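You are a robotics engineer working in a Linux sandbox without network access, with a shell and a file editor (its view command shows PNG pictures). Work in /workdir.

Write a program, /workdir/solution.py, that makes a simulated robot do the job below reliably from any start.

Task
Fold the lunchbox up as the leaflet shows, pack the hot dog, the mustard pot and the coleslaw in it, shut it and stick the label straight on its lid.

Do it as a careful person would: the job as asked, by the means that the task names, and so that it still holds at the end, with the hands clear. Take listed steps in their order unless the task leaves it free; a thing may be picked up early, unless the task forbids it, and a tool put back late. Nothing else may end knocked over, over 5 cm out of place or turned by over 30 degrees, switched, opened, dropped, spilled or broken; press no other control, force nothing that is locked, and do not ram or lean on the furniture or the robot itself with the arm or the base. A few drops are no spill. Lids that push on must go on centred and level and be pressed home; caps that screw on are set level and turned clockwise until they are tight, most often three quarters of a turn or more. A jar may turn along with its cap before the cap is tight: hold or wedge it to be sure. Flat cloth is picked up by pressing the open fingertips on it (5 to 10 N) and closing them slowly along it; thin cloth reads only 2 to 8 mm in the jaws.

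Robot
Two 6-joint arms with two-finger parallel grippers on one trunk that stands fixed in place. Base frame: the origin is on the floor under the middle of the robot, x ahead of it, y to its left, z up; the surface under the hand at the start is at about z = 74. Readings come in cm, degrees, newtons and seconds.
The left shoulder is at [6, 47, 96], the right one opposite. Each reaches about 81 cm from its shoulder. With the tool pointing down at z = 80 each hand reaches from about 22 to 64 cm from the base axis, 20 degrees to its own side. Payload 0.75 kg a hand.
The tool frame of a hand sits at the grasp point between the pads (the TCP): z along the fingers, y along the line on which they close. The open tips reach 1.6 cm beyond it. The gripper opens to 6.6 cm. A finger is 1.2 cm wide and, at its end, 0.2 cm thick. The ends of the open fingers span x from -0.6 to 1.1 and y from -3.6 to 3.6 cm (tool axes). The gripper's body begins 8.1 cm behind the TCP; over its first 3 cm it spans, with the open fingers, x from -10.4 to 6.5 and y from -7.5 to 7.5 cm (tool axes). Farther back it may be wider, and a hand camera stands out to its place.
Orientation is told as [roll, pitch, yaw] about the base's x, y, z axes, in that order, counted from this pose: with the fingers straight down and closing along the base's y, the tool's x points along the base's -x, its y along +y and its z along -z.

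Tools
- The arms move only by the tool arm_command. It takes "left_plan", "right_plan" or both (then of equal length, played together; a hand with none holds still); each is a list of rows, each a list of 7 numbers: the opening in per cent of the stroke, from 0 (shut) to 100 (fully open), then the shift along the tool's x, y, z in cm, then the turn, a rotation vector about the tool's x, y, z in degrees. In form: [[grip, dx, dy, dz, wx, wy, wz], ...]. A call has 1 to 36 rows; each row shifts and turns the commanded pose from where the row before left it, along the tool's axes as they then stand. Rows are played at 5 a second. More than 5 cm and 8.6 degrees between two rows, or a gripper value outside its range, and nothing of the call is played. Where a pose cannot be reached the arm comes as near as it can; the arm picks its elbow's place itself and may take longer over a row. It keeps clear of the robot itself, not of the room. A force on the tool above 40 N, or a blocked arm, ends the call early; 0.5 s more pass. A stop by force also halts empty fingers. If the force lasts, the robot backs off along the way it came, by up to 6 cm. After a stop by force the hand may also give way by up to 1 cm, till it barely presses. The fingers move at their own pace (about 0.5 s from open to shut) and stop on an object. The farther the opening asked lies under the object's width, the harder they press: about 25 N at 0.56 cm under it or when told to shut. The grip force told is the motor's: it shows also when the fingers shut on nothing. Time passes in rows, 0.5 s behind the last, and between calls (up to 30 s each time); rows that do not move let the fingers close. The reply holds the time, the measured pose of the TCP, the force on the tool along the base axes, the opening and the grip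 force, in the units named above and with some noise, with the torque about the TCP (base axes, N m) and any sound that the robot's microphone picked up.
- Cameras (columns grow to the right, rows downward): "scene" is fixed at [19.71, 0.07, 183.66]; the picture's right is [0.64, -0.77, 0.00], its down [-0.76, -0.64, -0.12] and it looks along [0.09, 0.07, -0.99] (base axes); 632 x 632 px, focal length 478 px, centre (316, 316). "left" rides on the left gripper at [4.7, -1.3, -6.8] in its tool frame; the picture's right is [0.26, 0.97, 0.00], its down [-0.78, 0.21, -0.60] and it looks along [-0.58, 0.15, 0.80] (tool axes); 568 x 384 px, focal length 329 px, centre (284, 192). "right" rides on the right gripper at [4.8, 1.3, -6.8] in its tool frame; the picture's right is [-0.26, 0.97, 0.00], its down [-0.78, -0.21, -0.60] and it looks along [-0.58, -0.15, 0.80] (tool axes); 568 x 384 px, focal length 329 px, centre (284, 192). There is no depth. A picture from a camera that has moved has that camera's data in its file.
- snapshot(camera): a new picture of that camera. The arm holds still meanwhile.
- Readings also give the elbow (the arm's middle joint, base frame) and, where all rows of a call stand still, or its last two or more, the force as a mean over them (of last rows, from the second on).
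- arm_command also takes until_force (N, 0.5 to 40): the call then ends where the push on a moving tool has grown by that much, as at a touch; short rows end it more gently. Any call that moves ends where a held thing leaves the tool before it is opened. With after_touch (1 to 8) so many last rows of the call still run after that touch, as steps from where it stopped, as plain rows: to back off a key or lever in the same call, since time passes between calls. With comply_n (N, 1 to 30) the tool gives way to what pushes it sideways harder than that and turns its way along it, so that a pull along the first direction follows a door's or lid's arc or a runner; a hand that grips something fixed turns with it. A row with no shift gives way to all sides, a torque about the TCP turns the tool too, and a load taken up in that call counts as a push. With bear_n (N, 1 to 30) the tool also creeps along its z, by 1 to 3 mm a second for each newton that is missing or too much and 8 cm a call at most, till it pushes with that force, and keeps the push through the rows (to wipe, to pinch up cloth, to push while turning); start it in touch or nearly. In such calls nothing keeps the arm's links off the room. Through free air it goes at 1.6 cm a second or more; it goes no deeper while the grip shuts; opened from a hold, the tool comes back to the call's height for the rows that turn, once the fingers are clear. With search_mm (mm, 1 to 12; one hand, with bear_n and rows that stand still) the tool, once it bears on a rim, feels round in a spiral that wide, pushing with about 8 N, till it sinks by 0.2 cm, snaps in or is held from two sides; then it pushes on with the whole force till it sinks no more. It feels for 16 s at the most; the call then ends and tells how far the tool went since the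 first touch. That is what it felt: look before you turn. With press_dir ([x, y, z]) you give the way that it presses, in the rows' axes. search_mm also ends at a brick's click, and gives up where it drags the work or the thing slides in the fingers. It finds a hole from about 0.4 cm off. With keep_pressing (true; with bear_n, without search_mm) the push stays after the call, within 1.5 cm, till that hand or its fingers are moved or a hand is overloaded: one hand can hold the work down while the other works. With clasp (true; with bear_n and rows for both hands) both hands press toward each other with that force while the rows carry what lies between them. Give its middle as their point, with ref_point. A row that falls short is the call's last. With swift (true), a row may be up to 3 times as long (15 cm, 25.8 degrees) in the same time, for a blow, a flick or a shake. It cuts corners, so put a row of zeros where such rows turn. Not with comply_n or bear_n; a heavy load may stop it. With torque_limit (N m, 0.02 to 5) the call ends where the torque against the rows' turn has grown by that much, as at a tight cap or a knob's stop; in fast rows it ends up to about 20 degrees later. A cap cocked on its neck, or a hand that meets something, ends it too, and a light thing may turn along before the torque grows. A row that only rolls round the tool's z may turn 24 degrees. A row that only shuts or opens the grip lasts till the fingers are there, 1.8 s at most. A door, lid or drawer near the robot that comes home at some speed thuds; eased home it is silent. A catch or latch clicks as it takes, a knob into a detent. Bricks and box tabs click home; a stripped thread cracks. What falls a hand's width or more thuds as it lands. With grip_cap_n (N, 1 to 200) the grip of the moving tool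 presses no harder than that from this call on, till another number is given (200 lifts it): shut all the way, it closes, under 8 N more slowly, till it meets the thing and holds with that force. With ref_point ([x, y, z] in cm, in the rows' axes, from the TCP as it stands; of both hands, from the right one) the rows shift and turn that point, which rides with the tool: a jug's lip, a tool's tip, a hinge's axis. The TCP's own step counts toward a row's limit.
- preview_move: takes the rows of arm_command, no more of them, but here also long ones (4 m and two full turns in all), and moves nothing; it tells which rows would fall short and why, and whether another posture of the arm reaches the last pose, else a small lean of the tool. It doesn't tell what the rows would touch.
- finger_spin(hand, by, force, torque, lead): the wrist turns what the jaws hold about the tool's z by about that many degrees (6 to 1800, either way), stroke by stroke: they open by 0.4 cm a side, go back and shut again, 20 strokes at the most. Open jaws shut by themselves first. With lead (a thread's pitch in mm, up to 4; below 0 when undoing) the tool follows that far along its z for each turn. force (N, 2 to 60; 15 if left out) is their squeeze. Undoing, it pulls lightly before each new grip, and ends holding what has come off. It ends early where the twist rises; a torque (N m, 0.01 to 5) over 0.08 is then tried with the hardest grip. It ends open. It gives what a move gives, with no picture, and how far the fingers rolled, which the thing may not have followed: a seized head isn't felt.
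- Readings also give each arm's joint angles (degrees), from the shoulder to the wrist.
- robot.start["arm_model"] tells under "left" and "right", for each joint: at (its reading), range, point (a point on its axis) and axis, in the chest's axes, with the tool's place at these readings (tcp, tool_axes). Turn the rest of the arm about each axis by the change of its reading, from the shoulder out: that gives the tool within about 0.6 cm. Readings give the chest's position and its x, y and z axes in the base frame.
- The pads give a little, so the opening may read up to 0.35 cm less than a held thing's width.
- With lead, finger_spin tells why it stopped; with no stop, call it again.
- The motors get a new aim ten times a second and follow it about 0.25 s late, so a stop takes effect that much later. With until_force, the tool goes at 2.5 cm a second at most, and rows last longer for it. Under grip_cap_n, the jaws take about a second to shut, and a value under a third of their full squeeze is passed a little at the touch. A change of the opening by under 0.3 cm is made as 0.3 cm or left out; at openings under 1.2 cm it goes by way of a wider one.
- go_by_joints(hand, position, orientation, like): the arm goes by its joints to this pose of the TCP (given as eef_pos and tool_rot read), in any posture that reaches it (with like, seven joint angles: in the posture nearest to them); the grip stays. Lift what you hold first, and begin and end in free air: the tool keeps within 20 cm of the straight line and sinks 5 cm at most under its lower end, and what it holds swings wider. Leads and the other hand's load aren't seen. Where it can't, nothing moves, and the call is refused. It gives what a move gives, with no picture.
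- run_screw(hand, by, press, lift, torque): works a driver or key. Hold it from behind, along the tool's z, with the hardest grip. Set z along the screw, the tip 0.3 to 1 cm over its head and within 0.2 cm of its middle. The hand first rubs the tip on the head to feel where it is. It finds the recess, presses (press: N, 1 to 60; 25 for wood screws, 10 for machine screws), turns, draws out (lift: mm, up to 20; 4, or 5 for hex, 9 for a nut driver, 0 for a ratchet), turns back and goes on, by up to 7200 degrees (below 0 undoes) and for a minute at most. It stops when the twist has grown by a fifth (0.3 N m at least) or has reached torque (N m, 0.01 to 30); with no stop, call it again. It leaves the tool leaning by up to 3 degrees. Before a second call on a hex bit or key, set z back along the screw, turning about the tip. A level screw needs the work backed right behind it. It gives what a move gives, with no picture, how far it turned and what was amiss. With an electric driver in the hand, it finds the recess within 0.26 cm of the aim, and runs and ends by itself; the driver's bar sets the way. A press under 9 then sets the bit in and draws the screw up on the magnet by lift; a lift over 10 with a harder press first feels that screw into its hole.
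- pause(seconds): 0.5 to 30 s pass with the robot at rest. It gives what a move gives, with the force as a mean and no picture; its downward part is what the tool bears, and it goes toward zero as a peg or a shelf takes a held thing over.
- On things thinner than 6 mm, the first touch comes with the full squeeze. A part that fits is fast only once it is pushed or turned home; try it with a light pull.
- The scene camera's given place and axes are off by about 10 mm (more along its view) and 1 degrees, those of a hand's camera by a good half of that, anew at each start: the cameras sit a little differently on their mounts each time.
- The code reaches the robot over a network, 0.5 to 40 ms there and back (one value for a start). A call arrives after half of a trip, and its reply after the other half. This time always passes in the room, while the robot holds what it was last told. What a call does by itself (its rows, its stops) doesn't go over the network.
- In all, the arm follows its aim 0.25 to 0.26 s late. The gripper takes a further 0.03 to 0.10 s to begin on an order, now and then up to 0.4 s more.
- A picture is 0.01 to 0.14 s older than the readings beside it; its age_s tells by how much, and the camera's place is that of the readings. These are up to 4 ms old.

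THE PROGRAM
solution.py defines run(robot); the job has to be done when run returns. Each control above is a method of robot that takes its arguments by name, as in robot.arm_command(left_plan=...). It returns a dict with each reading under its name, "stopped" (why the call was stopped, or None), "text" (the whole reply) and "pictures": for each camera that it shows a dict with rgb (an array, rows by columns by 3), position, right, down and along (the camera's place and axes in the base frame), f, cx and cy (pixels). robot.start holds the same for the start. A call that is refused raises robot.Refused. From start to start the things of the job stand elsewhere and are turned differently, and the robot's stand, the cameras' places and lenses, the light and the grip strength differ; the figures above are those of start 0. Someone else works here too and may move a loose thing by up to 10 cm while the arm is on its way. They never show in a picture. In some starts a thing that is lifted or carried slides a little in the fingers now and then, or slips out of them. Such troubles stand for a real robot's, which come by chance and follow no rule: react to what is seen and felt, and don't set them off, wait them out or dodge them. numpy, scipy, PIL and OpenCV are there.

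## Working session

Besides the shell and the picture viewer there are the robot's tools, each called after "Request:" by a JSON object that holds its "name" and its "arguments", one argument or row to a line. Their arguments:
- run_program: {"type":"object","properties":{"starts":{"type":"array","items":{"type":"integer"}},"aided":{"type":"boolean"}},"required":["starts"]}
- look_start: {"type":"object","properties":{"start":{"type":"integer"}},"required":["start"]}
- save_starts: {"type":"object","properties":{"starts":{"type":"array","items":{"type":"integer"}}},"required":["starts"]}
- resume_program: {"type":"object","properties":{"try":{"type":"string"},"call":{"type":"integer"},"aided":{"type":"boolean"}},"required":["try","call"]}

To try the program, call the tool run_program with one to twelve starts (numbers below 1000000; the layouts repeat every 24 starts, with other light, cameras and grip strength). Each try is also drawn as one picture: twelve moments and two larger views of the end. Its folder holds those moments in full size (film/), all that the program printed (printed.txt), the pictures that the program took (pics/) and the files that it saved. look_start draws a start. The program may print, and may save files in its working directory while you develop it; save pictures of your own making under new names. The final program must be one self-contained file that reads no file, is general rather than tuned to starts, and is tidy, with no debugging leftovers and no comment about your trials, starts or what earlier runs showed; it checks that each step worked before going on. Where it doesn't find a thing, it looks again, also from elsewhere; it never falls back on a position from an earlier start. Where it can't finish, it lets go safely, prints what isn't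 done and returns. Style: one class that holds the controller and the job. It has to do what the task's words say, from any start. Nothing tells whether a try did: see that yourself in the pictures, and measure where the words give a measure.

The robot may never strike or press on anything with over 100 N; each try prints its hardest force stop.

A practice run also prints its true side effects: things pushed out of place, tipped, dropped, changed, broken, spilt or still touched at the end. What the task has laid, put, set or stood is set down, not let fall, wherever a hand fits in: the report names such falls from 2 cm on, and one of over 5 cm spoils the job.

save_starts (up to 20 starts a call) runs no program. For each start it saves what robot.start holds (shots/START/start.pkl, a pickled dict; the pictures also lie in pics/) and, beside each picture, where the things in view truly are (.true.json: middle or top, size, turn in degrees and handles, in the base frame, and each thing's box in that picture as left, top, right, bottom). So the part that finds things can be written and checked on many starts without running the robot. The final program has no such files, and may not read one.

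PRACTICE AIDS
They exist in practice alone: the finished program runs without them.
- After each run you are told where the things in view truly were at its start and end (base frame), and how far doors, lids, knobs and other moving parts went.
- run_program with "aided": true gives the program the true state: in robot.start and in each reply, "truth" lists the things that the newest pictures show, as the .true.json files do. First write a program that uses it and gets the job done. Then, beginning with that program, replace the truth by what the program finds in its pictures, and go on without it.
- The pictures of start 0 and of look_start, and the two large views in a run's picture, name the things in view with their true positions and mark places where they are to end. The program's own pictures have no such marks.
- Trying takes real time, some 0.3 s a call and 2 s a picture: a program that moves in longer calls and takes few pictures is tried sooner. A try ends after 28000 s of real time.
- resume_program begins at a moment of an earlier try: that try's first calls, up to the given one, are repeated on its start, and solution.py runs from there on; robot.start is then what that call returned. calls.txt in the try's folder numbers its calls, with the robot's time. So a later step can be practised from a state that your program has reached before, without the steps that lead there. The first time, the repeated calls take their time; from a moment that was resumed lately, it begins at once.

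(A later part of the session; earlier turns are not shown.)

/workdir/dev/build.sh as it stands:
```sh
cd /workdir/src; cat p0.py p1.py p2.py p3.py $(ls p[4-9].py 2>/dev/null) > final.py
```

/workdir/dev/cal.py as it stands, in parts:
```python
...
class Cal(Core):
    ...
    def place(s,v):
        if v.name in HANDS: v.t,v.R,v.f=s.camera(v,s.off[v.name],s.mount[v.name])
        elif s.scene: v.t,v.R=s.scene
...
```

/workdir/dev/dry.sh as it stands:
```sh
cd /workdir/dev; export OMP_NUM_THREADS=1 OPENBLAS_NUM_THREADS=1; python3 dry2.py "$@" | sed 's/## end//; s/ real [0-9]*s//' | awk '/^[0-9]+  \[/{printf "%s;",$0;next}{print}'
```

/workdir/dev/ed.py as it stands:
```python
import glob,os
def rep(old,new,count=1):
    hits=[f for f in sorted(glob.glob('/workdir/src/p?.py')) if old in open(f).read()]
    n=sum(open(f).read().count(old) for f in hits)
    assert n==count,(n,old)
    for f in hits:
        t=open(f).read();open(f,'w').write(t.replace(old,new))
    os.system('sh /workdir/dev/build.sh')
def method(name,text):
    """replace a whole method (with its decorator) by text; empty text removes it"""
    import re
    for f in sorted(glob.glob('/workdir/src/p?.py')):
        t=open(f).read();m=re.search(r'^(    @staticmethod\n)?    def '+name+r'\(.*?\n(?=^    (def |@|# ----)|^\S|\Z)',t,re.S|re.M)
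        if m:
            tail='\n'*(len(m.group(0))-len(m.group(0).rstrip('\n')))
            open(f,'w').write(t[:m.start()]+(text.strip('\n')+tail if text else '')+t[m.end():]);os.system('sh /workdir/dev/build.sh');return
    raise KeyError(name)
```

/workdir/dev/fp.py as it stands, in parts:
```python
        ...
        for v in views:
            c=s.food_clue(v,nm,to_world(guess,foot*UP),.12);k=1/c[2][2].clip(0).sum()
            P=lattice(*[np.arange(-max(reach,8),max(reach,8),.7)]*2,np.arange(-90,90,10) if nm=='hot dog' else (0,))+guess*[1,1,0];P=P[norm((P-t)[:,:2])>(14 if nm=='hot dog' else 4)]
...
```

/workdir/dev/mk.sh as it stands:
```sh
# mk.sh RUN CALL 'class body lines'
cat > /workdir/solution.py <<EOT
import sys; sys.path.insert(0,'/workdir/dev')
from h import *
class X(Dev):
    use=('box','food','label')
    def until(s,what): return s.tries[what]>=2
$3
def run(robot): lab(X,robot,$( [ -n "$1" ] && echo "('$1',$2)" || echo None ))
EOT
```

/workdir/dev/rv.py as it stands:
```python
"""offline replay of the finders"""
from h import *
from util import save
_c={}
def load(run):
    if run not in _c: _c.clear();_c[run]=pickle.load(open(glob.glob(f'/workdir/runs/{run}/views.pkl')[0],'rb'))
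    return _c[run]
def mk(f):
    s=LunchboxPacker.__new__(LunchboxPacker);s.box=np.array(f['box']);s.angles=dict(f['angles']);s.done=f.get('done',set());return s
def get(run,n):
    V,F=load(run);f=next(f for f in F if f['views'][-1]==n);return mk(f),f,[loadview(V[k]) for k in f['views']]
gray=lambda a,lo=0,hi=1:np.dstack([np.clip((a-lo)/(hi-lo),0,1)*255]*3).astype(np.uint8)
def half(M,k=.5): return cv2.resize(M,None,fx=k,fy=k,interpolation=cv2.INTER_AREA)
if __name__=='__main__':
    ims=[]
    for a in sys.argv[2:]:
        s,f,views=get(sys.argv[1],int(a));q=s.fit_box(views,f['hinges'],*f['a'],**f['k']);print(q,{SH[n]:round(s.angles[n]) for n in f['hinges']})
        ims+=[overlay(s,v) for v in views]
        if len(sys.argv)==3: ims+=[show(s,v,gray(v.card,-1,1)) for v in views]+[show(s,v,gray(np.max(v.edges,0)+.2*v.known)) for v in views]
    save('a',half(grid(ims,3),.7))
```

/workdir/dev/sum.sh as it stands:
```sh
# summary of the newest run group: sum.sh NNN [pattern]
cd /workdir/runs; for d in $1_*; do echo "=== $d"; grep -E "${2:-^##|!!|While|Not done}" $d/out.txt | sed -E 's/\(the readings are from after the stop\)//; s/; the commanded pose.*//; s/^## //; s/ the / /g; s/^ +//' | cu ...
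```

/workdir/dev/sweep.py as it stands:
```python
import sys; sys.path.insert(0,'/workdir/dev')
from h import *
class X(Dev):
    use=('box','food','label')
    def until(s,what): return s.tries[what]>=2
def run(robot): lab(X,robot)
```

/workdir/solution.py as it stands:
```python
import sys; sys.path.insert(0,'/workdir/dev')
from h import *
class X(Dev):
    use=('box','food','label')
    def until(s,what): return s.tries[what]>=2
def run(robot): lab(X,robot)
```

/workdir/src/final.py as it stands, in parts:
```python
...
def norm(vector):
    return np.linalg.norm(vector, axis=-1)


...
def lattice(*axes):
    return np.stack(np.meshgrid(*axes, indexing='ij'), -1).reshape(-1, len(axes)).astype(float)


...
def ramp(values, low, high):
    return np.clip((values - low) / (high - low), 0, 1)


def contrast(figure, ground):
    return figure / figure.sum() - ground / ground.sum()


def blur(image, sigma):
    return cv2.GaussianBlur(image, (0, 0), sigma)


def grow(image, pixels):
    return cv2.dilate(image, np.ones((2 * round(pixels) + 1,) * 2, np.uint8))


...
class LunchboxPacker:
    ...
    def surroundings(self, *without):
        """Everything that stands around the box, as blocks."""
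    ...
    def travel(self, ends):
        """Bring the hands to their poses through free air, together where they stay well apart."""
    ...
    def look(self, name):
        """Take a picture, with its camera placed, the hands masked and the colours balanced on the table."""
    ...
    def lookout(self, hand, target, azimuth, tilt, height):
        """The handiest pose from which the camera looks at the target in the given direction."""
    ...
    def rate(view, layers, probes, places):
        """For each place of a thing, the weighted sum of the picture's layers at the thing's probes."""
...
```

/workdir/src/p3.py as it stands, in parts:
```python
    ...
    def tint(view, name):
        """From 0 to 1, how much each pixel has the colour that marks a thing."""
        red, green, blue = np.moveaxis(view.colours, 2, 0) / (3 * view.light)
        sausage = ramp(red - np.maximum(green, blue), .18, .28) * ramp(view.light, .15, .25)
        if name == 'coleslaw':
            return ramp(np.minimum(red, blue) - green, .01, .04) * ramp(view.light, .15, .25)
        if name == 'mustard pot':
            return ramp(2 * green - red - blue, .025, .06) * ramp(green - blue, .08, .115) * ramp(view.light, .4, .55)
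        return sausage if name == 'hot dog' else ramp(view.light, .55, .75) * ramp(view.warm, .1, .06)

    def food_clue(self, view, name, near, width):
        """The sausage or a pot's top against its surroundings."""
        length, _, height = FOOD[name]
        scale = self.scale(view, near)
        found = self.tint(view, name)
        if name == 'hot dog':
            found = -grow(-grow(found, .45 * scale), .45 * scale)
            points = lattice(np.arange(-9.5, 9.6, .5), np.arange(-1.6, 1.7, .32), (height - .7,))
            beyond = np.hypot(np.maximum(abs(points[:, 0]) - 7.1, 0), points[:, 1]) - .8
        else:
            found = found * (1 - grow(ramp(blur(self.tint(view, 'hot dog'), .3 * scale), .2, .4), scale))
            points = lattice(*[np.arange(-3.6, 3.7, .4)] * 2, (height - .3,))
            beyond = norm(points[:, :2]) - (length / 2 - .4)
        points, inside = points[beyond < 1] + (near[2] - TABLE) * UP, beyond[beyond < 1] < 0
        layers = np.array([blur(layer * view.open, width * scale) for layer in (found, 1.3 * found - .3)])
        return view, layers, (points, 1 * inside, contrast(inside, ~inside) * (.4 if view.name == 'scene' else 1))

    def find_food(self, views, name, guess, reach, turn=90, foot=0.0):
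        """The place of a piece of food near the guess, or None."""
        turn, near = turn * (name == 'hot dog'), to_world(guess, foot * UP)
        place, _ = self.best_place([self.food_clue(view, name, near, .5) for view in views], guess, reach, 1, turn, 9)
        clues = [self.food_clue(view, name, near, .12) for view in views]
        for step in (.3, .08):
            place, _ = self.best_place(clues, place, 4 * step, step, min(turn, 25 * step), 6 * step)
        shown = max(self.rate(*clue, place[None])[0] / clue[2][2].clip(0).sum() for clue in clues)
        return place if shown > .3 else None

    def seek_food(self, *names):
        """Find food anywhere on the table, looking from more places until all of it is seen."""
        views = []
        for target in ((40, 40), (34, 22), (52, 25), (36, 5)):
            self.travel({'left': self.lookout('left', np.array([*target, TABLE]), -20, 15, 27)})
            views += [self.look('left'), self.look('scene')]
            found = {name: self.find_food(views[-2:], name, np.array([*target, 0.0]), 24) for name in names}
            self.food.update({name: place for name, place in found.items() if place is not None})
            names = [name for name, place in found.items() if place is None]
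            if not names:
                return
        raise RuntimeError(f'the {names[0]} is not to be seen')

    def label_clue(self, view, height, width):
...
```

```bash
cd /workdir/dev; python3 - <<'EOF'
from ed import *
method('food_clue','''
    def food_clue(self, view, name, near, width):
        """The sausage, with its streak of mustard filled in, or a pot's top against its surroundings."""
        length, _, height = FOOD[name]
        scale, found = self.scale(view, near), self.tint(view, name)
        if name == 'hot dog':
            found, doubt = -grow(-grow(found, .45 * scale), .45 * scale), .9
            points = lattice(np.arange(-9, 9.1, .25), np.arange(-1.6, 1.7, .4), (height - .7,))
            beyond = np.hypot(np.maximum(abs(points[:, 0]) - 7.25, 0), points[:, 1]) - .6
        else:
            found, doubt = found * (1 - grow(ramp(blur(self.tint(view, 'hot dog'), .3 * scale), .2, .4), scale)), .2
            points = lattice(*[np.arange(-3.6, 3.7, .4)] * 2, (height - .3,))
            beyond = norm(points[:, :2]) - (length / 2 - .4)
        points, inside = points[beyond < 1.1] + (near[2] - TABLE) * UP, beyond[beyond < 1.1] < 0
        layers = np.array([blur(layer * view.open, width * scale) for layer in (found, found - doubt * (1 - found))])
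        return view, layers, (points, 1 * inside, contrast(inside, ~inside))
''')
rep('''        shown = max(self.rate(*clue, place[None])[0] / clue[2][2].clip(0).sum() for clue in clues)
        return place if shown > .3 else None''','''        return place if max(self.rate(*clue, place[None])[0] for clue in clues) > .25 else None''')
method('seek_food','''
    def seek_food(self, *names):
        """Find food anywhere on the table, looking from more places until all of it is seen."""
        for target in ((37, 41), (26, 38), (52, 36), (32, 16), (50, 14), (38, -6)):
            self.travel({'left': self.lookout('left', np.array([*target, TABLE]), -20, 15, 27)})
            views = [self.look('left')]
            found = {name: self.find_food(views, name, np.array([*target, 0.0]), 24) for name in names}
            self.food.update({name: place for name, place in found.items() if place is not None})
            names = [name for name, place in found.items() if place is None]
            if not names:
                return
        raise RuntimeError(f'the {names[0]} is not to be seen')
''')
rep("ramp(2 * green - red - blue, .025, .06) * ramp(green - blue, .08, .115)","ramp(2 * green - red - blue, .025, .055) * ramp(green - blue, .08, .11)")
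rep("ramp(red - np.maximum(green, blue), .18, .28)","ramp(red - np.maximum(green, blue), .16, .25)")
EOF
python3 fp.py 08[0-39] 097; python3 ev.py food 08[239] 097;  python3 ev.py label 08[239] 097
```

```text
('coleslaw', False) 44 true 0.78 0.83 0.87 ['0.55 083_start14:279', '0.59 097_start14:279', '0.63 083_start3:50'] 
    false ['0.00 082_start1:38', '0.00 082_start1:52', '0.00 082_start1:54']
('coleslaw', True) 21 true 0.67 0.70 0.76 ['0.48 083_start9:73', '0.66 082_start4:39', '0.67 082_start4:71'] 
    false ['0.16 082_start4:39', '0.13 082_start4:71', '0.08 083_start3:88']
('hot dog', False) 46 true 0.55 0.60 0.77 ['0.29 083_start12:34', '0.37 083_start12:77', '0.49 082_start4:70'] 
    false ['0.00 082_start1:38', '0.00 082_start1:41', '0.00 082_start1:43']
('hot dog', True) 21 true -0.46 -0.29 -0.11 ['0.22 089_start23:264', '0.23 083_start23:78', '0.40 083_start9:73'] 
    false ['0.00 082_start1:39', '0.00 082_start1:82', '0.00 082_start1:91']
('mustard pot', False) 44 true 0.72 0.84 0.88 ['0.49 089_start23:332', '0.60 082_start1:65', '0.61 089_start23:314'] 
    false ['0.10 083_start12:34', '0.08 083_start9:34', '0.07 083_start0:34']
('mustard pot', True) 21 true 0.00 0.78 0.83 ['0.76 082_start4:71', '0.77 097_start14:304', '0.78 083_start14:35'] 
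    false ['0.17 083_start3:35', '0.16 083_start14:35', '0.14 083_start9:35']
082_start4 [38, 39] hot dog MISS 0.00 -9.5 -0.9 45.0
082_start4 [70, 71] hot dog MISS 0.00 -10.1 5.1 -1.0
083_start0 [34, 35] hot dog MISS -0.00 -9.1 -4.6 3.0
083_start0 [39] hot dog 0.5 0.0 0.0 0.63
083_start0 [77, 78] hot dog MISS 0.00 -10.2 6.4 0.0
083_start12 [34, 35] hot dog MISS 0.20 -13.2 0.9 69.0
083_start23 [34, 35] hot dog MISS 0.04 -15.8 -0.3 84.0
083_start3 [50] coleslaw 0.3 -0.6 0.0 0.65
083_start9 [34, 35] hot dog 0.5 -0.6 -1.3 0.63
083_start9 [34, 35] mustard pot 0.2 -0.6 0.0 0.80
083_start9 [37] mustard pot 0.8 -0.4 0.0 0.92
083_start9 [39] mustard pot 0.7 -0.7 0.0 0.94
083_start9 [72, 73] mustard pot 0.7 -0.0 0.0 0.92
hot dog 40 mean 0.08 -0.10 -0.24 0.73 sd 0.20 0.20 0.77 0.12 min score 0.38 0.49 0.53 0.58 0.59
coleslaw 44 mean -0.06 -0.14 0.00 0.85 sd 0.17 0.18 0.00 0.06 min score 0.65 0.70 0.73 0.74 0.78
mustard pot 44 mean 0.03 -0.14 0.00 0.86 sd 0.24 0.21 0.00 0.08 min score 0.49 0.61 0.72 0.75 0.80
083_start12 [32] label 0.6 0.1 0.9 1.36
083_start23 [32] label 0.9 0.2 1.2 1.40
097_start14 [411] label 0.5 0.1 -0.2 1.42
label 12 mean 0.29 0.11 -0.04 1.36 sd 0.32 0.10 0.75 0.10 min score 1.08 1.30 1.31 1.35 1.36
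```

```bash
cd /workdir/dev; sed -i "s/use=('box','food','label')/use=()/" sweep.py mk.sh; cp sweep.py ../solution.py; cat ../solution.py; cat L.sh; time sh dry.sh 2 5 2>&1 | tail -30
```

```text
import sys; sys.path.insert(0,'/workdir/dev')
from h import *
class X(Dev):
    use=()
    def until(s,what): return s.tries[what]>=2
def run(robot): lab(X,robot)
L () 
{ 
    awk -v a=$2 -v b=$3 '{if(match($0,/\[[0-9]+\]/)){n=substr($0,RSTART+1,RLENGTH-2)+0} if(n>=a&&n<=b)print}' $1/out.txt | sed -E 's/ [a-z_]+:[0-9]+>/ /; s/>travel:[0-9]+/>tr/; s/^ +//' | cut -c1-170;
    echo
}
2 While trying to pack the hot dog: the hot dog is not in the box | Not done: pack the hot dog, pack the coleslaw, pack the mustard pot, fold the right wing, fold the left wing, fold the tuck flap, shut the lid, stick  |  [294] 692s
5 While trying to pack the hot dog: the hot dog is not in the box | Not done: pack the hot dog, pack the coleslaw, pack the mustard pot, fold the right wing, fold the left wing, fold the tuck flap, shut the lid, stick  |  [285] 672s
fold_back>set_back_crease:1292/l/body/table x2 2:-0.6 5:-0.6
fold_back>set_back_crease:1295/l/body/table x2 2:0.5 5:0.5
fold_front:1326/l/roll x2 2:7.2 5:7.2
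fold_ears>hold_box>release_box:1370/L-R x1 2:1.2
real	0m7.433s
user	0m13.916s
sys	0m0.096s
```

Request:
{"name": "run_program", "arguments": {
  "starts": [2,5,6,7,8,10],
  "aided": true
}}

```text
start 2: the program ran to its end; ended at 239 s after 147 calls; force stops 1, the hardest at 40 N; side effects: none; picture: runs/098_start2/film.png
truly, at the start (base frame, cm): lunchbox middle [27.9, 9.6, 74.1], turned -116.0 degrees; hot dog middle [50.2, 36.2, 75.8], turned 175.0 degrees; lunchbox inside top [28.3, 9.4, 74.3], turned -116.0 degrees; mustard pot middle [50.7, 27.6, 75.3], turned -15.0 degrees; coleslaw middle [30.4, 42.4, 75.7], turned 15.0 degrees; label middle [34.7, -28.6, 81.5], turned -126.0 degrees; lunchbox right back ear middle [30.6, -6.1, 74.1], turned to 0.0 degrees (shut 90.0, open 0.0); lunchbox right lid wing middle [39.9, -9.3, 74.1], turned to 0.0 degrees (shut 90.0, open 0.0); lunchbox back wall middle [36.5, 5.3, 74.1], turned to -0.0 degrees (shut 90.0, open 0.0); lunchbox lid middle [44.9, 1.1, 74.1], turned to -0.0 degrees (shut 90.0, open 0.0); lunchbox right outer wall middle [21.9, -2.5, 74.1], turned to 0.0 degrees (shut 90.0, open 0.0); lunchbox right wall top middle [20.4, -5.6, 74.1], turned to 0.0 degrees (shut 90.0, open 0.0); lunchbox left inner wall middle [37.0, 27.8, 74.1], turned to 0.0 degrees (shut 90.0, open 0.0); lunchbox right inner wall middle [18.8, -8.7, 74.1], turned to 0.0 degrees (shut 90.0, open 0.0); lunchbox tuck flap middle [53.0, -2.9, 74.1], turned to -0.0 degrees (shut 90.0, open 0.0); lunchbox left wall top middle [35.5, 24.8, 74.1], turned to 0.0 degrees (shut 90.0, open 0.0)
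truly, at the end (base frame, cm): lunchbox middle [14.9, -28.7, 74.1], turned -83.0 degrees; hot dog middle [44.1, 46.3, 75.8], turned -180.0 degrees; mustard pot middle [58.2, 46.1, 75.3], turned -14.0 degrees; coleslaw middle [30.3, 46.3, 75.7], turned 15.0 degrees; label middle [34.7, -28.6, 81.5], turned -126.0 degrees; lunchbox left lid wing middle [21.8, -16.1, 86.6], turned to 1.4 degrees (shut 90.0, open 0.0); lunchbox tuck flap middle [24.6, -27.4, 95.4], turned to 0.1 degrees (shut 90.0, open 0.0); lunchbox lid middle [23.3, -27.6, 86.5], turned to 2.6 degrees (shut 90.0, open 0.0); lunchbox left back ear middle [20.9, -15.0, 77.0], turned to -14.9 degrees (shut 90.0, open 0.0); label feeder middle [36.8, -30.1, 77.7], turned -126.0 degrees; lunchbox leaflet middle [72.2, 4.9, 88.3], turned -90.0 degrees; lunchbox back wall middle [21.9, -27.8, 77.3], turned to 79.0 degrees (shut 90.0, open 0.0); lunchbox right lid wing middle [25.3, -38.9, 86.6], turned to -11.8 degrees (shut 90.0, open 0.0)
truly, parts that move: lunchbox right back ear turns from 90 (shut) to 0 (open) degrees: 0 at the start, -26.2 to 1.2 on the way, -12.5 at the end; lunchbox right lid wing turns from 90 (shut) to 0 (open) degrees: 0 at the start, -25.1 to 0.2 on the way, -11.8 at the end; lunchbox back wall turns from 90 (shut) to 0 (open) degrees: -0 at the start, -0 to 79 on the way, 79 at the end; lunchbox lid turns from 90 (shut) to 0 (open) degrees: -0 at the start, -0 to 8.4 on the way, 2.6 at the end; lunchbox right outer wall turns from 90 (shut) to 0 (open) degrees: 0 at the start, -10.5 to 13 on the way, 0.3 at the end; lunchbox right wall top turns from 90 (shut) to 0 (open) degrees: 0 at the start, -7.7 to 0.3 on the way, -0.2 at the end; lunchbox left inner wall turns from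 90 (shut) to 0 (open) degrees: 0 at the start, -0.1 to 0 on the way, -0.1 at the end; lunchbox right inner wall turns from 90 (shut) to 0 (open) degrees: 0 at the start, -7.1 to 0 on the way, -0.3 at the end

start 5: the program ran to its end; ended at 490 s after 258 calls; force stops 1, the hardest at 40 N; side effects: lunch box front is still touched; picture: runs/098_start5/film.png
truly, at the start (base frame, cm): lunchbox middle [28.4, 3.4, 74.1], turned -85.0 degrees; hot dog middle [28.0, 33.9, 75.8], turned -180.0 degrees; lunchbox inside top [28.8, 3.4, 74.3], turned -85.0 degrees; mustard pot middle [44.0, 47.1, 75.3], turned 131.0 degrees; coleslaw middle [42.8, 35.3, 75.7], turned 57.0 degrees; label middle [31.0, -33.8, 81.5], turned -111.0 degrees; lunchbox right outer wall middle [29.6, -10.1, 74.1], turned to 0.0 degrees (shut 90.0, open 0.0); lunchbox front wall middle [18.9, 2.6, 74.1], turned to 0.0 degrees (shut 90.0, open 0.0); lunchbox back wall middle [37.9, 4.2, 74.1], turned to -0.0 degrees (shut 90.0, open 0.0); lunchbox right wall top middle [29.9, -13.5, 74.1], turned to 0.0 degrees (shut 90.0, open 0.0); lunchbox right front ear middle [20.1, -10.2, 74.1], turned to -0.0 degrees (shut 90.0, open 0.0); lunchbox right back ear middle [38.9, -8.6, 74.1], turned to 0.0 degrees (shut 90.0, open 0.0); lunchbox left inner wall middle [26.6, 23.7, 74.1], turned to 0.0 degrees (shut 90.0, open 0.0); lunchbox right inner wall middle [30.2, -16.9, 74.1], turned to 0.0 degrees (shut 90.0, open 0.0); lunchbox left back ear middle [36.7, 17.0, 74.1], turned to 0.0 degrees (shut 90.0, open 0.0); lunchbox left wall top middle [26.9, 20.3, 74.1], turned to 0.0 degrees (shut 90.0, open 0.0)
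truly, at the end (base frame, cm): lunchbox middle [38.7, 3.7, 74.2], turned -90.0 degrees; hot dog middle [58.5, 45.6, 75.8], turned -180.0 degrees; lunchbox inside top [39.1, 3.7, 74.3], turned -90.0 degrees; mustard pot middle [44.0, 47.1, 75.3], turned 131.0 degrees; coleslaw middle [34.8, 45.6, 75.7], turned 57.0 degrees; label middle [31.0, -33.8, 81.5], turned -111.0 degrees; lunchbox front wall middle [32.2, 3.7, 77.3], turned to 89.6 degrees (shut 90.0, open 0.0); lunchbox right front ear middle [35.2, -6.6, 77.2], turned to 83.9 degrees (shut 90.0, open 0.0); lunchbox right back ear middle [42.7, -6.5, 77.5], turned to 83.6 degrees (shut 90.0, open 0.0); lunchbox right outer wall middle [38.8, -9.8, 74.2], turned to 0.8 degrees (shut 90.0, open 0.0); lunchbox back wall middle [45.4, 3.8, 77.3], turned to 83.1 degrees (shut 90.0, open 0.0); lunchbox right wall top middle [38.8, -13.2, 74.2], turned to 0.3 degrees (shut 90.0, open 0.0); lunchbox left front ear middle [35.0, 13.9, 77.2], turned to 86.8 degrees (shut 90.0, open 0.0); lunchbox lid middle [46.6, 3.8, 86.6], turned to -0.8 degrees (shut 90.0, open 0.0); lunchbox left inner wall middle [38.6, 15.2, 80.9], turned to 71.7 degrees (shut 90.0, open 0.0); lunchbox right lid wing middle [46.7, -7.7, 86.7], turned to 0.2 degrees (shut 90.0, open 0.0)
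truly, parts that move: lunchbox right outer wall turns from 90 (shut) to 0 (open) degrees: 0 at the start, 0 to 2.2 on the way, 0.8 at the end; lunchbox front wall turns from 90 (shut) to 0 (open) degrees: 0 at the start, 0 to 150 on the way, 89.6 at the end; lunchbox back wall turns from 90 (shut) to 0 (open) degrees: -0 at the start, -0 to 153.6 on the way, 83.1 at the end; lunchbox right wall top turns from 90 (shut) to 0 (open) degrees: 0 at the start, 0 to 0.4 on the way, 0.3 at the end; lunchbox right front ear turns from 90 (shut) to 0 (open) degrees: -0 at the start, -34.6 to 148.2 on the way, 83.9 at the end; lunchbox right back ear turns from 90 (shut) to 0 (open) degrees: 0 at the start, -50.3 to 148.2 on the way, 83.6 at the end; lunchbox left inner wall turns from 90 (shut) to 0 (open) degrees: 0 at the start, -2.4 to 123.3 on the way, 71.7 at the end; lunchbox right inner wall turns from 90 (shut) to 0 (open) degrees: 0 at the start, 0 to 0.1 on the way, 0 at the end

start 6: the program ran to its end; ended at 220 s after 131 calls; force stops 1, the hardest at 40 N; side effects: none; picture: runs/098_start6/film.png
truly, at the start (base frame, cm): lunchbox middle [30.9, 14.9, 74.2], turned -94.0 degrees; hot dog middle [38.7, 40.9, 76.0], turned -126.0 degrees; lunchbox inside top [31.3, 14.9, 74.3], turned -94.0 degrees; mustard pot middle [52.1, 29.2, 75.5], turned 105.0 degrees; coleslaw middle [53.6, 40.9, 75.7], turned 58.0 degrees; label middle [33.7, -33.0, 81.5], turned -98.0 degrees; lunchbox right outer wall middle [30.1, 1.4, 74.2], turned to 0.0 degrees (shut 90.0, open 0.0); lunchbox right wall top middle [29.9, -2.0, 74.2], turned to -0.0 degrees (shut 90.0, open 0.0); lunchbox right front ear middle [20.7, 2.7, 74.2], turned to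 -0.0 degrees (shut 90.0, open 0.0); lunchbox right inner wall middle [29.7, -5.5, 74.2], turned to -0.0 degrees (shut 90.0, open 0.0); lunchbox right back ear middle [39.5, 1.5, 74.1], turned to 0.0 degrees (shut 90.0, open 0.0); lunchbox front wall middle [21.4, 15.5, 74.2], turned to -0.0 degrees (shut 90.0, open 0.0); lunchbox back wall middle [40.4, 14.3, 74.2], turned to 0.0 degrees (shut 90.0, open 0.0); lunchbox right lid wing middle [49.2, 2.2, 74.2], turned to 0.0 degrees (shut 90.0, open 0.0); lunchbox lid middle [49.8, 13.8, 74.2], turned to -0.0 degrees (shut 90.0, open 0.0); lunchbox left inner wall middle [32.1, 35.3, 74.2], turned to -0.0 degrees (shut 90.0, open 0.0)
truly, at the end (base frame, cm): lunchbox middle [32.6, 15.1, 74.1], turned -74.0 degrees; hot dog middle [36.2, 46.3, 75.8], turned -180.0 degrees; lunchbox inside top [33.0, 15.2, 74.3], turned -74.0 degrees; mustard pot middle [50.2, 46.5, 75.3], turned 108.0 degrees; coleslaw middle [57.8, 46.6, 75.7], turned 58.0 degrees; label middle [33.7, -33.0, 81.5], turned -98.0 degrees; lunchbox tuck flap middle [38.9, 16.9, 95.7], turned to 0.1 degrees (shut 90.0, open 0.0); lunchbox lid middle [39.1, 16.9, 86.7], turned to 4.3 degrees (shut 90.0, open 0.0); lunchbox right lid wing middle [42.6, 6.0, 86.8], turned to -10.2 degrees (shut 90.0, open 0.0); lunchbox left lid wing middle [36.0, 28.0, 86.8], turned to -2.8 degrees (shut 90.0, open 0.0); lunchbox back wall middle [39.0, 16.9, 77.3], turned to 86.5 degrees (shut 90.0, open 0.0); lunchbox right back ear middle [43.0, 4.7, 77.1], turned to -9.7 degrees (shut 90.0, open 0.0); lunchbox left back ear middle [36.0, 29.4, 77.1], turned to -12.4 degrees (shut 90.0, open 0.0); lunchbox right inner wall middle [38.3, -4.6, 74.4], turned to -1.3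 degrees (shut 90.0, open 0.0); lunchbox right wall top middle [37.3, -1.3, 74.4], turned to -1.3 degrees (shut 90.0, open 0.0); lunchbox right outer wall middle [36.4, 2.1, 74.3], turned to 2.1 degrees (shut 90.0, open 0.0)
truly, parts that move: lunchbox right outer wall turns from 90 (shut) to 0 (open) degrees: 0 at the start, 0 to 13.6 on the way, 2.1 at the end; lunchbox right wall top turns from 90 (shut) to 0 (open) degrees: -0 at the start, -5.2 to 0.8 on the way, -1.3 at the end; lunchbox right front ear turns from 90 (shut) to 0 (open) degrees: -0 at the start, -0 to 1.4 on the way, 0.7 at the end; lunchbox right inner wall turns from 90 (shut) to 0 (open) degrees: -0 at the start, -4.7 to -0 on the way, -1.3 at the end; lunchbox right back ear turns from 90 (shut) to 0 (open) degrees: 0 at the start, -22.9 to 1.4 on the way, -9.7 at the end; lunchbox front wall turns from 90 (shut) to 0 (open) degrees: -0 at the start, -0 to 0.1 on the way, 0.1 at the end; lunchbox back wall turns from 90 (shut) to 0 (open) degrees: 0 at the start, -0.1 to 87.1 on the way, 86.5 at the end; lunchbox right lid wing turns from 90 (shut) to 0 (open) degrees: 0 at the start, -23.1 to 0.3 on the way, -10.2 at the end

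start 7: the program ran to its end; ended at 480 s after 254 calls; force stops 2, the hardest at 41 N; side effects: lunch box is still touched; lunch box front is still touched; lunch box left inner is still touched; picture: runs/098_start7/film.png
truly, at the start (base frame, cm): lunchbox middle [33.2, 6.5, 74.1], turned -76.0 degrees; hot dog middle [29.1, 36.6, 75.8], turned -22.0 degrees; lunchbox inside top [33.6, 6.6, 74.3], turned -76.0 degrees; mustard pot middle [43.1, 29.4, 75.3], turned -20.0 degrees; coleslaw middle [43.0, 45.0, 75.7], turned -3.0 degrees; label middle [45.8, -31.7, 81.5], turned -66.0 degrees; lunchbox right outer wall middle [36.5, -6.6, 74.1], turned to 0.0 degrees (shut 90.0, open 0.0); lunchbox right wall top middle [37.4, -10.0, 74.1], turned to 0.0 degrees (shut 90.0, open 0.0); lunchbox right front ear middle [27.3, -8.3, 74.1], turned to -0.0 degrees (shut 90.0, open 0.0); lunchbox right back ear middle [45.5, -3.6, 74.1], turned to 0.0 degrees (shut 90.0, open 0.0); lunchbox right inner wall middle [38.3, -13.3, 74.1], turned to 0.0 degrees (shut 90.0, open 0.0); lunchbox front wall middle [24.0, 4.1, 74.1], turned to 0.0 degrees (shut 90.0, open 0.0); lunchbox back wall middle [42.5, 8.9, 74.1], turned to -0.0 degrees (shut 90.0, open 0.0); lunchbox left back ear middle [39.1, 21.3, 74.1], turned to 0.0 degrees (shut 90.0, open 0.0); lunchbox left inner wall middle [28.1, 26.3, 74.1], turned to 0.0 degrees (shut 90.0, open 0.0); lunchbox right lid wing middle [54.5, 0.0, 74.1], turned to 0.0 degrees (shut 90.0, open 0.0)
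truly, at the end (base frame, cm): lunchbox middle [38.8, 4.0, 74.1], turned -89.0 degrees; hot dog middle [58.1, 46.2, 75.8], turned 0.0 degrees; lunchbox inside top [39.2, 4.0, 74.3], turned -89.0 degrees; mustard pot middle [34.2, 46.0, 75.3], turned -20.0 degrees; label middle [45.8, -31.7, 81.5], turned -66.0 degrees; lunchbox left outer wall middle [38.7, 14.3, 77.3], turned to 90.4 degrees (shut 90.0, open 0.0); lunchbox left inner wall middle [38.7, 13.7, 77.7], turned to 118.8 degrees (shut 90.0, open 0.0); lunchbox left front ear middle [35.2, 13.9, 77.1], turned to 90.0 degrees (shut 90.0, open 0.0); lunchbox left wall top middle [38.7, 13.9, 80.6], turned to 60.6 degrees (shut 90.0, open 0.0); lunchbox front wall middle [32.5, 3.9, 77.3], turned to 91.2 degrees (shut 90.0, open 0.0); lunchbox right front ear middle [35.4, -6.4, 77.1], turned to 83.9 degrees (shut 90.0, open 0.0); lunchbox right back ear middle [42.9, -6.4, 77.5], turned to 81.0 degrees (shut 90.0, open 0.0); lunchbox right outer wall middle [38.9, -9.5, 74.2], turned to 0.7 degrees (shut 90.0, open 0.0); lunchbox back wall middle [45.6, 4.1, 77.3], turned to 83.1 degrees (shut 90.0, open 0.0); lunchbox left lid wing middle [45.5, 15.3, 86.9], turned to 30.4 degrees (shut 90.0, open 0.0); lunchbox right wall top middle [39.0, -13.0, 74.2], turned to 1.0 degrees (shut 90.0, open 0.0)
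truly, parts that move: lunchbox right outer wall turns from 90 (shut) to 0 (open) degrees: 0 at the start, 0 to 3.5 on the way, 0.7 at the end; lunchbox right wall top turns from 90 (shut) to 0 (open) degrees: 0 at the start, 0 to 1.1 on the way, 1 at the end; lunchbox right front ear turns from 90 (shut) to 0 (open) degrees: -0 at the start, -28.9 to 148.7 on the way, 83.9 at the end; lunchbox right back ear turns from 90 (shut) to 0 (open) degrees: 0 at the start, -25.9 to 144.1 on the way, 81 at the end; lunchbox right inner wall turns from 90 (shut) to 0 (open) degrees: 0 at the start, 0 to 1.1 on the way, 1.1 at the end; lunchbox front wall turns from 90 (shut) to 0 (open) degrees: 0 at the start, 0 to 148.6 on the way, 91.2 at the end; lunchbox back wall turns from 90 (shut) to 0 (open) degrees: -0 at the start, -0.1 to 153.4 on the way, 83.1 at the end; lunchbox left back ear turns from 90 (shut) to 0 (open) degrees: 0 at the start, -49.7 to 146.3 on the way, 90 at the end

start 8: the program ran to its end; ended at 493 s after 267 calls; force stops 2, the hardest at 45 N; side effects: lunch box is still touched; lunch box front is still touched; lunch box left inner is still touched; picture: runs/098_start8/film.png
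truly, at the start (base frame, cm): lunchbox middle [32.1, 5.8, 74.1], turned -73.0 degrees; hot dog middle [33.8, 42.2, 75.8], turned 40.0 degrees; lunchbox inside top [32.5, 5.9, 74.3], turned -73.0 degrees; mustard pot middle [58.5, 41.4, 75.3], turned 151.0 degrees; coleslaw middle [47.9, 34.2, 75.7], turned -7.0 degrees; label middle [33.4, -28.8, 81.5], turned -122.0 degrees; lunchbox front wall middle [22.9, 3.0, 74.1], turned to 0.0 degrees (shut 90.0, open 0.0); lunchbox right front ear middle [26.7, -9.2, 74.1], turned to -0.0 degrees (shut 90.0, open 0.0); lunchbox right outer wall middle [35.9, -7.2, 74.1], turned to 0.0 degrees (shut 90.0, open 0.0); lunchbox right wall top middle [36.9, -10.5, 74.1], turned to 0.0 degrees (shut 90.0, open 0.0); lunchbox back wall middle [41.2, 8.5, 74.1], turned to -0.0 degrees (shut 90.0, open 0.0); lunchbox right back ear middle [44.8, -3.9, 74.1], turned to 0.0 degrees (shut 90.0, open 0.0); lunchbox right inner wall middle [37.9, -13.8, 74.1], turned to 0.0 degrees (shut 90.0, open 0.0); lunchbox left front ear middle [19.4, 15.4, 74.1], turned to -0.0 degrees (shut 90.0, open 0.0); lunchbox left outer wall middle [28.2, 18.7, 74.1], turned to 0.0 degrees (shut 90.0, open 0.0); lunchbox left inner wall middle [26.2, 25.3, 74.1], turned to 0.0 degrees (shut 90.0, open 0.0)
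truly, at the end (base frame, cm): lunchbox middle [39.0, 4.0, 74.1], turned -89.0 degrees; hot dog middle [34.1, 46.5, 75.8], turned 0.0 degrees; lunchbox inside top [39.4, 4.0, 74.3], turned -89.0 degrees; mustard pot middle [58.0, 46.7, 75.3], turned 151.0 degrees; coleslaw middle [48.1, 46.6, 75.7], turned -6.0 degrees; label middle [33.4, -28.8, 81.5], turned -122.0 degrees; lunchbox left outer wall middle [38.8, 14.3, 77.3], turned to 90.4 degrees (shut 90.0, open 0.0); lunchbox left inner wall middle [38.9, 13.7, 77.7], turned to 118.7 degrees (shut 90.0, open 0.0); lunchbox left front ear middle [35.3, 14.0, 77.1], turned to 90.0 degrees (shut 90.0, open 0.0); lunchbox left wall top middle [38.9, 14.0, 80.6], turned to 60.2 degrees (shut 90.0, open 0.0); lunchbox front wall middle [32.6, 4.0, 77.3], turned to 90.5 degrees (shut 90.0, open 0.0); lunchbox left back ear middle [42.7, 14.1, 77.5], turned to 90.0 degrees (shut 90.0, open 0.0); lunchbox right front ear middle [35.6, -6.4, 77.1], turned to 81.2 degrees (shut 90.0, open 0.0); lunchbox right back ear middle [43.0, -6.4, 77.5], turned to 80.9 degrees (shut 90.0, open 0.0); lunchbox right outer wall middle [39.1, -9.5, 74.2], turned to 0.8 degrees (shut 90.0, open 0.0); lunchbox back wall middle [45.7, 4.1, 77.3], turned to 83.7 degrees (shut 90.0, open 0.0)
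truly, parts that move: lunchbox front wall turns from 90 (shut) to 0 (open) degrees: 0 at the start, 0 to 149.3 on the way, 90.5 at the end; lunchbox right front ear turns from 90 (shut) to 0 (open) degrees: -0 at the start, -31.5 to 143.7 on the way, 81.2 at the end; lunchbox right outer wall turns from 90 (shut) to 0 (open) degrees: 0 at the start, 0 to 2.1 on the way, 0.8 at the end; lunchbox right wall top turns from 90 (shut) to 0 (open) degrees: 0 at the start, 0 to 0.6 on the way, 0.5 at the end; lunchbox back wall turns from 90 (shut) to 0 (open) degrees: -0 at the start, -0.1 to 149.4 on the way, 83.7 at the end; lunchbox right back ear turns from 90 (shut) to 0 (open) degrees: 0 at the start, -33.8 to 143.4 on the way, 80.9 at the end; lunchbox right inner wall turns from 90 (shut) to 0 (open) degrees: 0 at the start, 0 to 0 on the way, -0 at the end; lunchbox left front ear turns from 90 (shut) to 0 (open) degrees: -0 at the start, -31.5 to 150.9 on the way, 90 at the end

start 10: the program ran to its end; ended at 242 s after 147 calls; force stops 1, the hardest at 40 N; side effects: lunch box left dust is still touched; lunch box right side is still touched; picture: runs/098_start10/film.png
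truly, at the start (base frame, cm): lunchbox middle [29.7, 15.2, 74.1], turned -62.0 degrees; hot dog middle [42.6, 34.9, 76.1], turned 15.0 degrees; lunchbox inside top [30.1, 15.4, 74.3], turned -62.0 degrees; mustard pot middle [54.4, 46.0, 75.3], turned 158.0 degrees; coleslaw middle [35.1, 45.7, 75.7], turned 1.0 degrees; label middle [42.4, -34.1, 81.5], turned -84.0 degrees; lunchbox right front ear middle [27.4, -0.6, 74.2], turned to -0.0 degrees (shut 90.0, open 0.0); lunchbox right outer wall middle [36.0, 3.2, 74.2], turned to -0.0 degrees (shut 90.0, open 0.0); lunchbox right wall top middle [37.6, 0.2, 74.2], turned to -0.0 degrees (shut 90.0, open 0.0); lunchbox front wall middle [21.3, 10.7, 74.1], turned to 0.0 degrees (shut 90.0, open 0.0); lunchbox right inner wall middle [39.2, -2.9, 74.2], turned to -0.0 degrees (shut 90.0, open 0.0); lunchbox right back ear middle [44.1, 8.2, 74.1], turned to 0.0 degrees (shut 90.0, open 0.0); lunchbox back wall middle [38.2, 19.6, 74.1], turned to -0.0 degrees (shut 90.0, open 0.0); lunchbox left inner wall middle [20.2, 33.3, 74.2], turned to -0.0 degrees (shut 90.0, open 0.0); lunchbox left back ear middle [32.1, 31.0, 74.2], turned to 0.0 degrees (shut 90.0, open 0.0); lunchbox left wall top middle [21.8, 30.2, 74.2], turned to -0.0 degrees (shut 90.0, open 0.0)
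truly, at the end (base frame, cm): lunchbox middle [38.7, -1.7, 80.2], turned -85.0 degrees; hot dog middle [39.1, 46.1, 75.8], turned 0.0 degrees; lunchbox inside top [39.1, -1.6, 80.5], turned -85.0 degrees; mustard pot middle [54.4, 46.0, 75.3], turned 158.0 degrees; coleslaw middle [25.1, 46.0, 75.7], turned 1.0 degrees; label middle [42.4, -34.1, 81.5], turned -84.0 degrees; lunchbox left lid wing middle [47.6, 15.3, 87.5], turned to -13.9 degrees (shut 90.0, open 0.0); lunchbox right outer wall middle [40.0, -14.1, 85.4], turned to -12.5 degrees (shut 90.0, open 0.0); lunchbox right wall top middle [40.5, -17.5, 86.2], turned to -1.4 degrees (shut 90.0, open 0.0); lunchbox right front ear middle [30.7, -14.9, 84.2], turned to 0.7 degrees (shut 90.0, open 0.0); lunchbox right inner wall middle [41.0, -20.8, 86.8], turned to -1.4 degrees (shut 90.0, open 0.0); lunchbox right back ear middle [47.6, -10.8, 89.3], turned to -13.4 degrees (shut 90.0, open 0.0); lunchbox left back ear middle [45.4, 12.2, 78.4], turned to -11.1 degrees (shut 90.0, open 0.0); lunchbox lid middle [47.9, 4.9, 92.4], turned to 10.9 degrees (shut 90.0, open 0.0); lunchbox tuck flap middle [49.3, 8.8, 100.4], turned to 0.1 degrees (shut 90.0, open 0.0); lunchbox front wall middle [29.5, -3.3, 78.7], turned to 7.4 degrees (shut 90.0, open 0.0)
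truly, parts that move: lunchbox right front ear turns from 90 (shut) to 0 (open) degrees: -0 at the start, -0 to 1.4 on the way, 0.7 at the end; lunchbox right outer wall turns from 90 (shut) to 0 (open) degrees: -0 at the start, -15.1 to 11.5 on the way, -12.5 at the end; lunchbox right wall top turns from 90 (shut) to 0 (open) degrees: -0 at the start, -4.2 to 0.5 on the way, -1.4 at the end; lunchbox front wall turns from 90 (shut) to 0 (open) degrees: 0 at the start, 0 to 7.4 on the way, 7.4 at the end; lunchbox right inner wall turns from 90 (shut) to 0 (open) degrees: -0 at the start, -3.7 to -0 on the way, -1.4 at the end; lunchbox right back ear turns from 90 (shut) to 0 (open) degrees: 0 at the start, -27.9 to 1.4 on the way, -13.4 at the end; lunchbox back wall turns from 90 (shut) to 0 (open) degrees: -0 at the start, -0.1 to 86.9 on the way, 86.7 at the end; lunchbox left inner wall turns from 90 (shut) to 0 (open) degrees: -0 at the start, -0.1 to -0 on the way, -0.1 at the end
```

```bash
cd /workdir; sh dev/sum.sh 098
```

```text
=== 098_start10
[0] 0s find blank;[30] 44s make room;[92] 114s raise back wall;!! stopped in row 6 (right hand): force on tool passed its limit at 40 N ;While trying to raise back wall: stopped in row 6 (right hand): force on tool passed its limit at 40 N ;[124] 200s raise back wall;While trying to raise back wall: box is not where it should be;[147] 242s raise back wall;end [147] 242s real 245s;
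=== 098_start2
[0] 0s find blank;[30] 45s make room;[103] 136s raise back wall;!! stopped in row 11 (right hand): force on tool passed its limit at 40 N ;While trying to raise back wall: stopped in row 11 (right hand): force on tool passed its limit at 40 N ;[135] 224s raise back wall;While trying to raise back wall: box does not look as it should;[147] 238s raise back wall;end [147] 238s real 221s;
=== 098_start5
[0] 0s find blank;[30] 47s make room;[92] 121s raise back wall;[139] 237s raise front wall;[152] 274s fold right ears;[173] 324s fold left ears;[199] 376s lock left side;!! stopped in row 14 (left hand): force on tool passed its limit at 40 N ;While trying to lock left side: stopped in row 14 (left hand): force on tool passed its limit at 40 N ;[219] 417s lock left side;[258] 490s lock left side;end [258] 490s real 506s;
=== 098_start6
[0] 0s find blank;[30] 45s make room;[87] 120s raise back wall;!! stopped in row 6 (right hand): force on tool passed its limit at 40 N ;While trying to raise back wall: stopped in row 6 (right hand): force on tool passed its limit at 40 N ;[119] 205s raise back wall;While trying to raise back wall: box does not look as it should;[131] 220s raise back wall;end [131] 220s real 214s;
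=== 098_start7
[0] 0s find blank;[30] 46s make room;[92] 120s raise back wall;[139] 234s raise front wall;[152] 270s fold right ears;[173] 319s fold left ears;[199] 371s lock left side;!! stopped in row 14 (left hand): force on tool passed its limit at 40 N ;While trying to lock left side: stopped in row 14 (left hand): force on tool passed its limit at 40 N ;[218] 411s lock left side;!! stopped in row 4 (left hand): force on tool passed its limit at 41 N ;While trying to lock left side: stopped in row 4 (left hand): force on tool passed its limit at 41 N ;[254] 480s lock left side;end [254] 480s real 473s;
=== 098_start8
[0] 0s find blank;[30] 45s make room;[103] 133s raise back wall;[150] 248s raise front wall;[163] 285s fold right ears;[184] 336s fold left ears;[210] 388s lock left side;!! stopped in row 14 (left hand): force on tool passed its limit at 40 N ;While trying to lock left side: stopped in row 14 (left hand): force on tool passed its limit at 40 N ;[229] 426s lock left side;!! stopped in row 3 (left hand): held thing left tool;!! stopped in row 4 (left hand): force on tool passed its limit at 45 N ;While trying to lock left side: stopped in row 4 (left hand): force on tool passed its limit at 45 N ;[267] 493s lock left side;end [267] 493s real 512s;
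```

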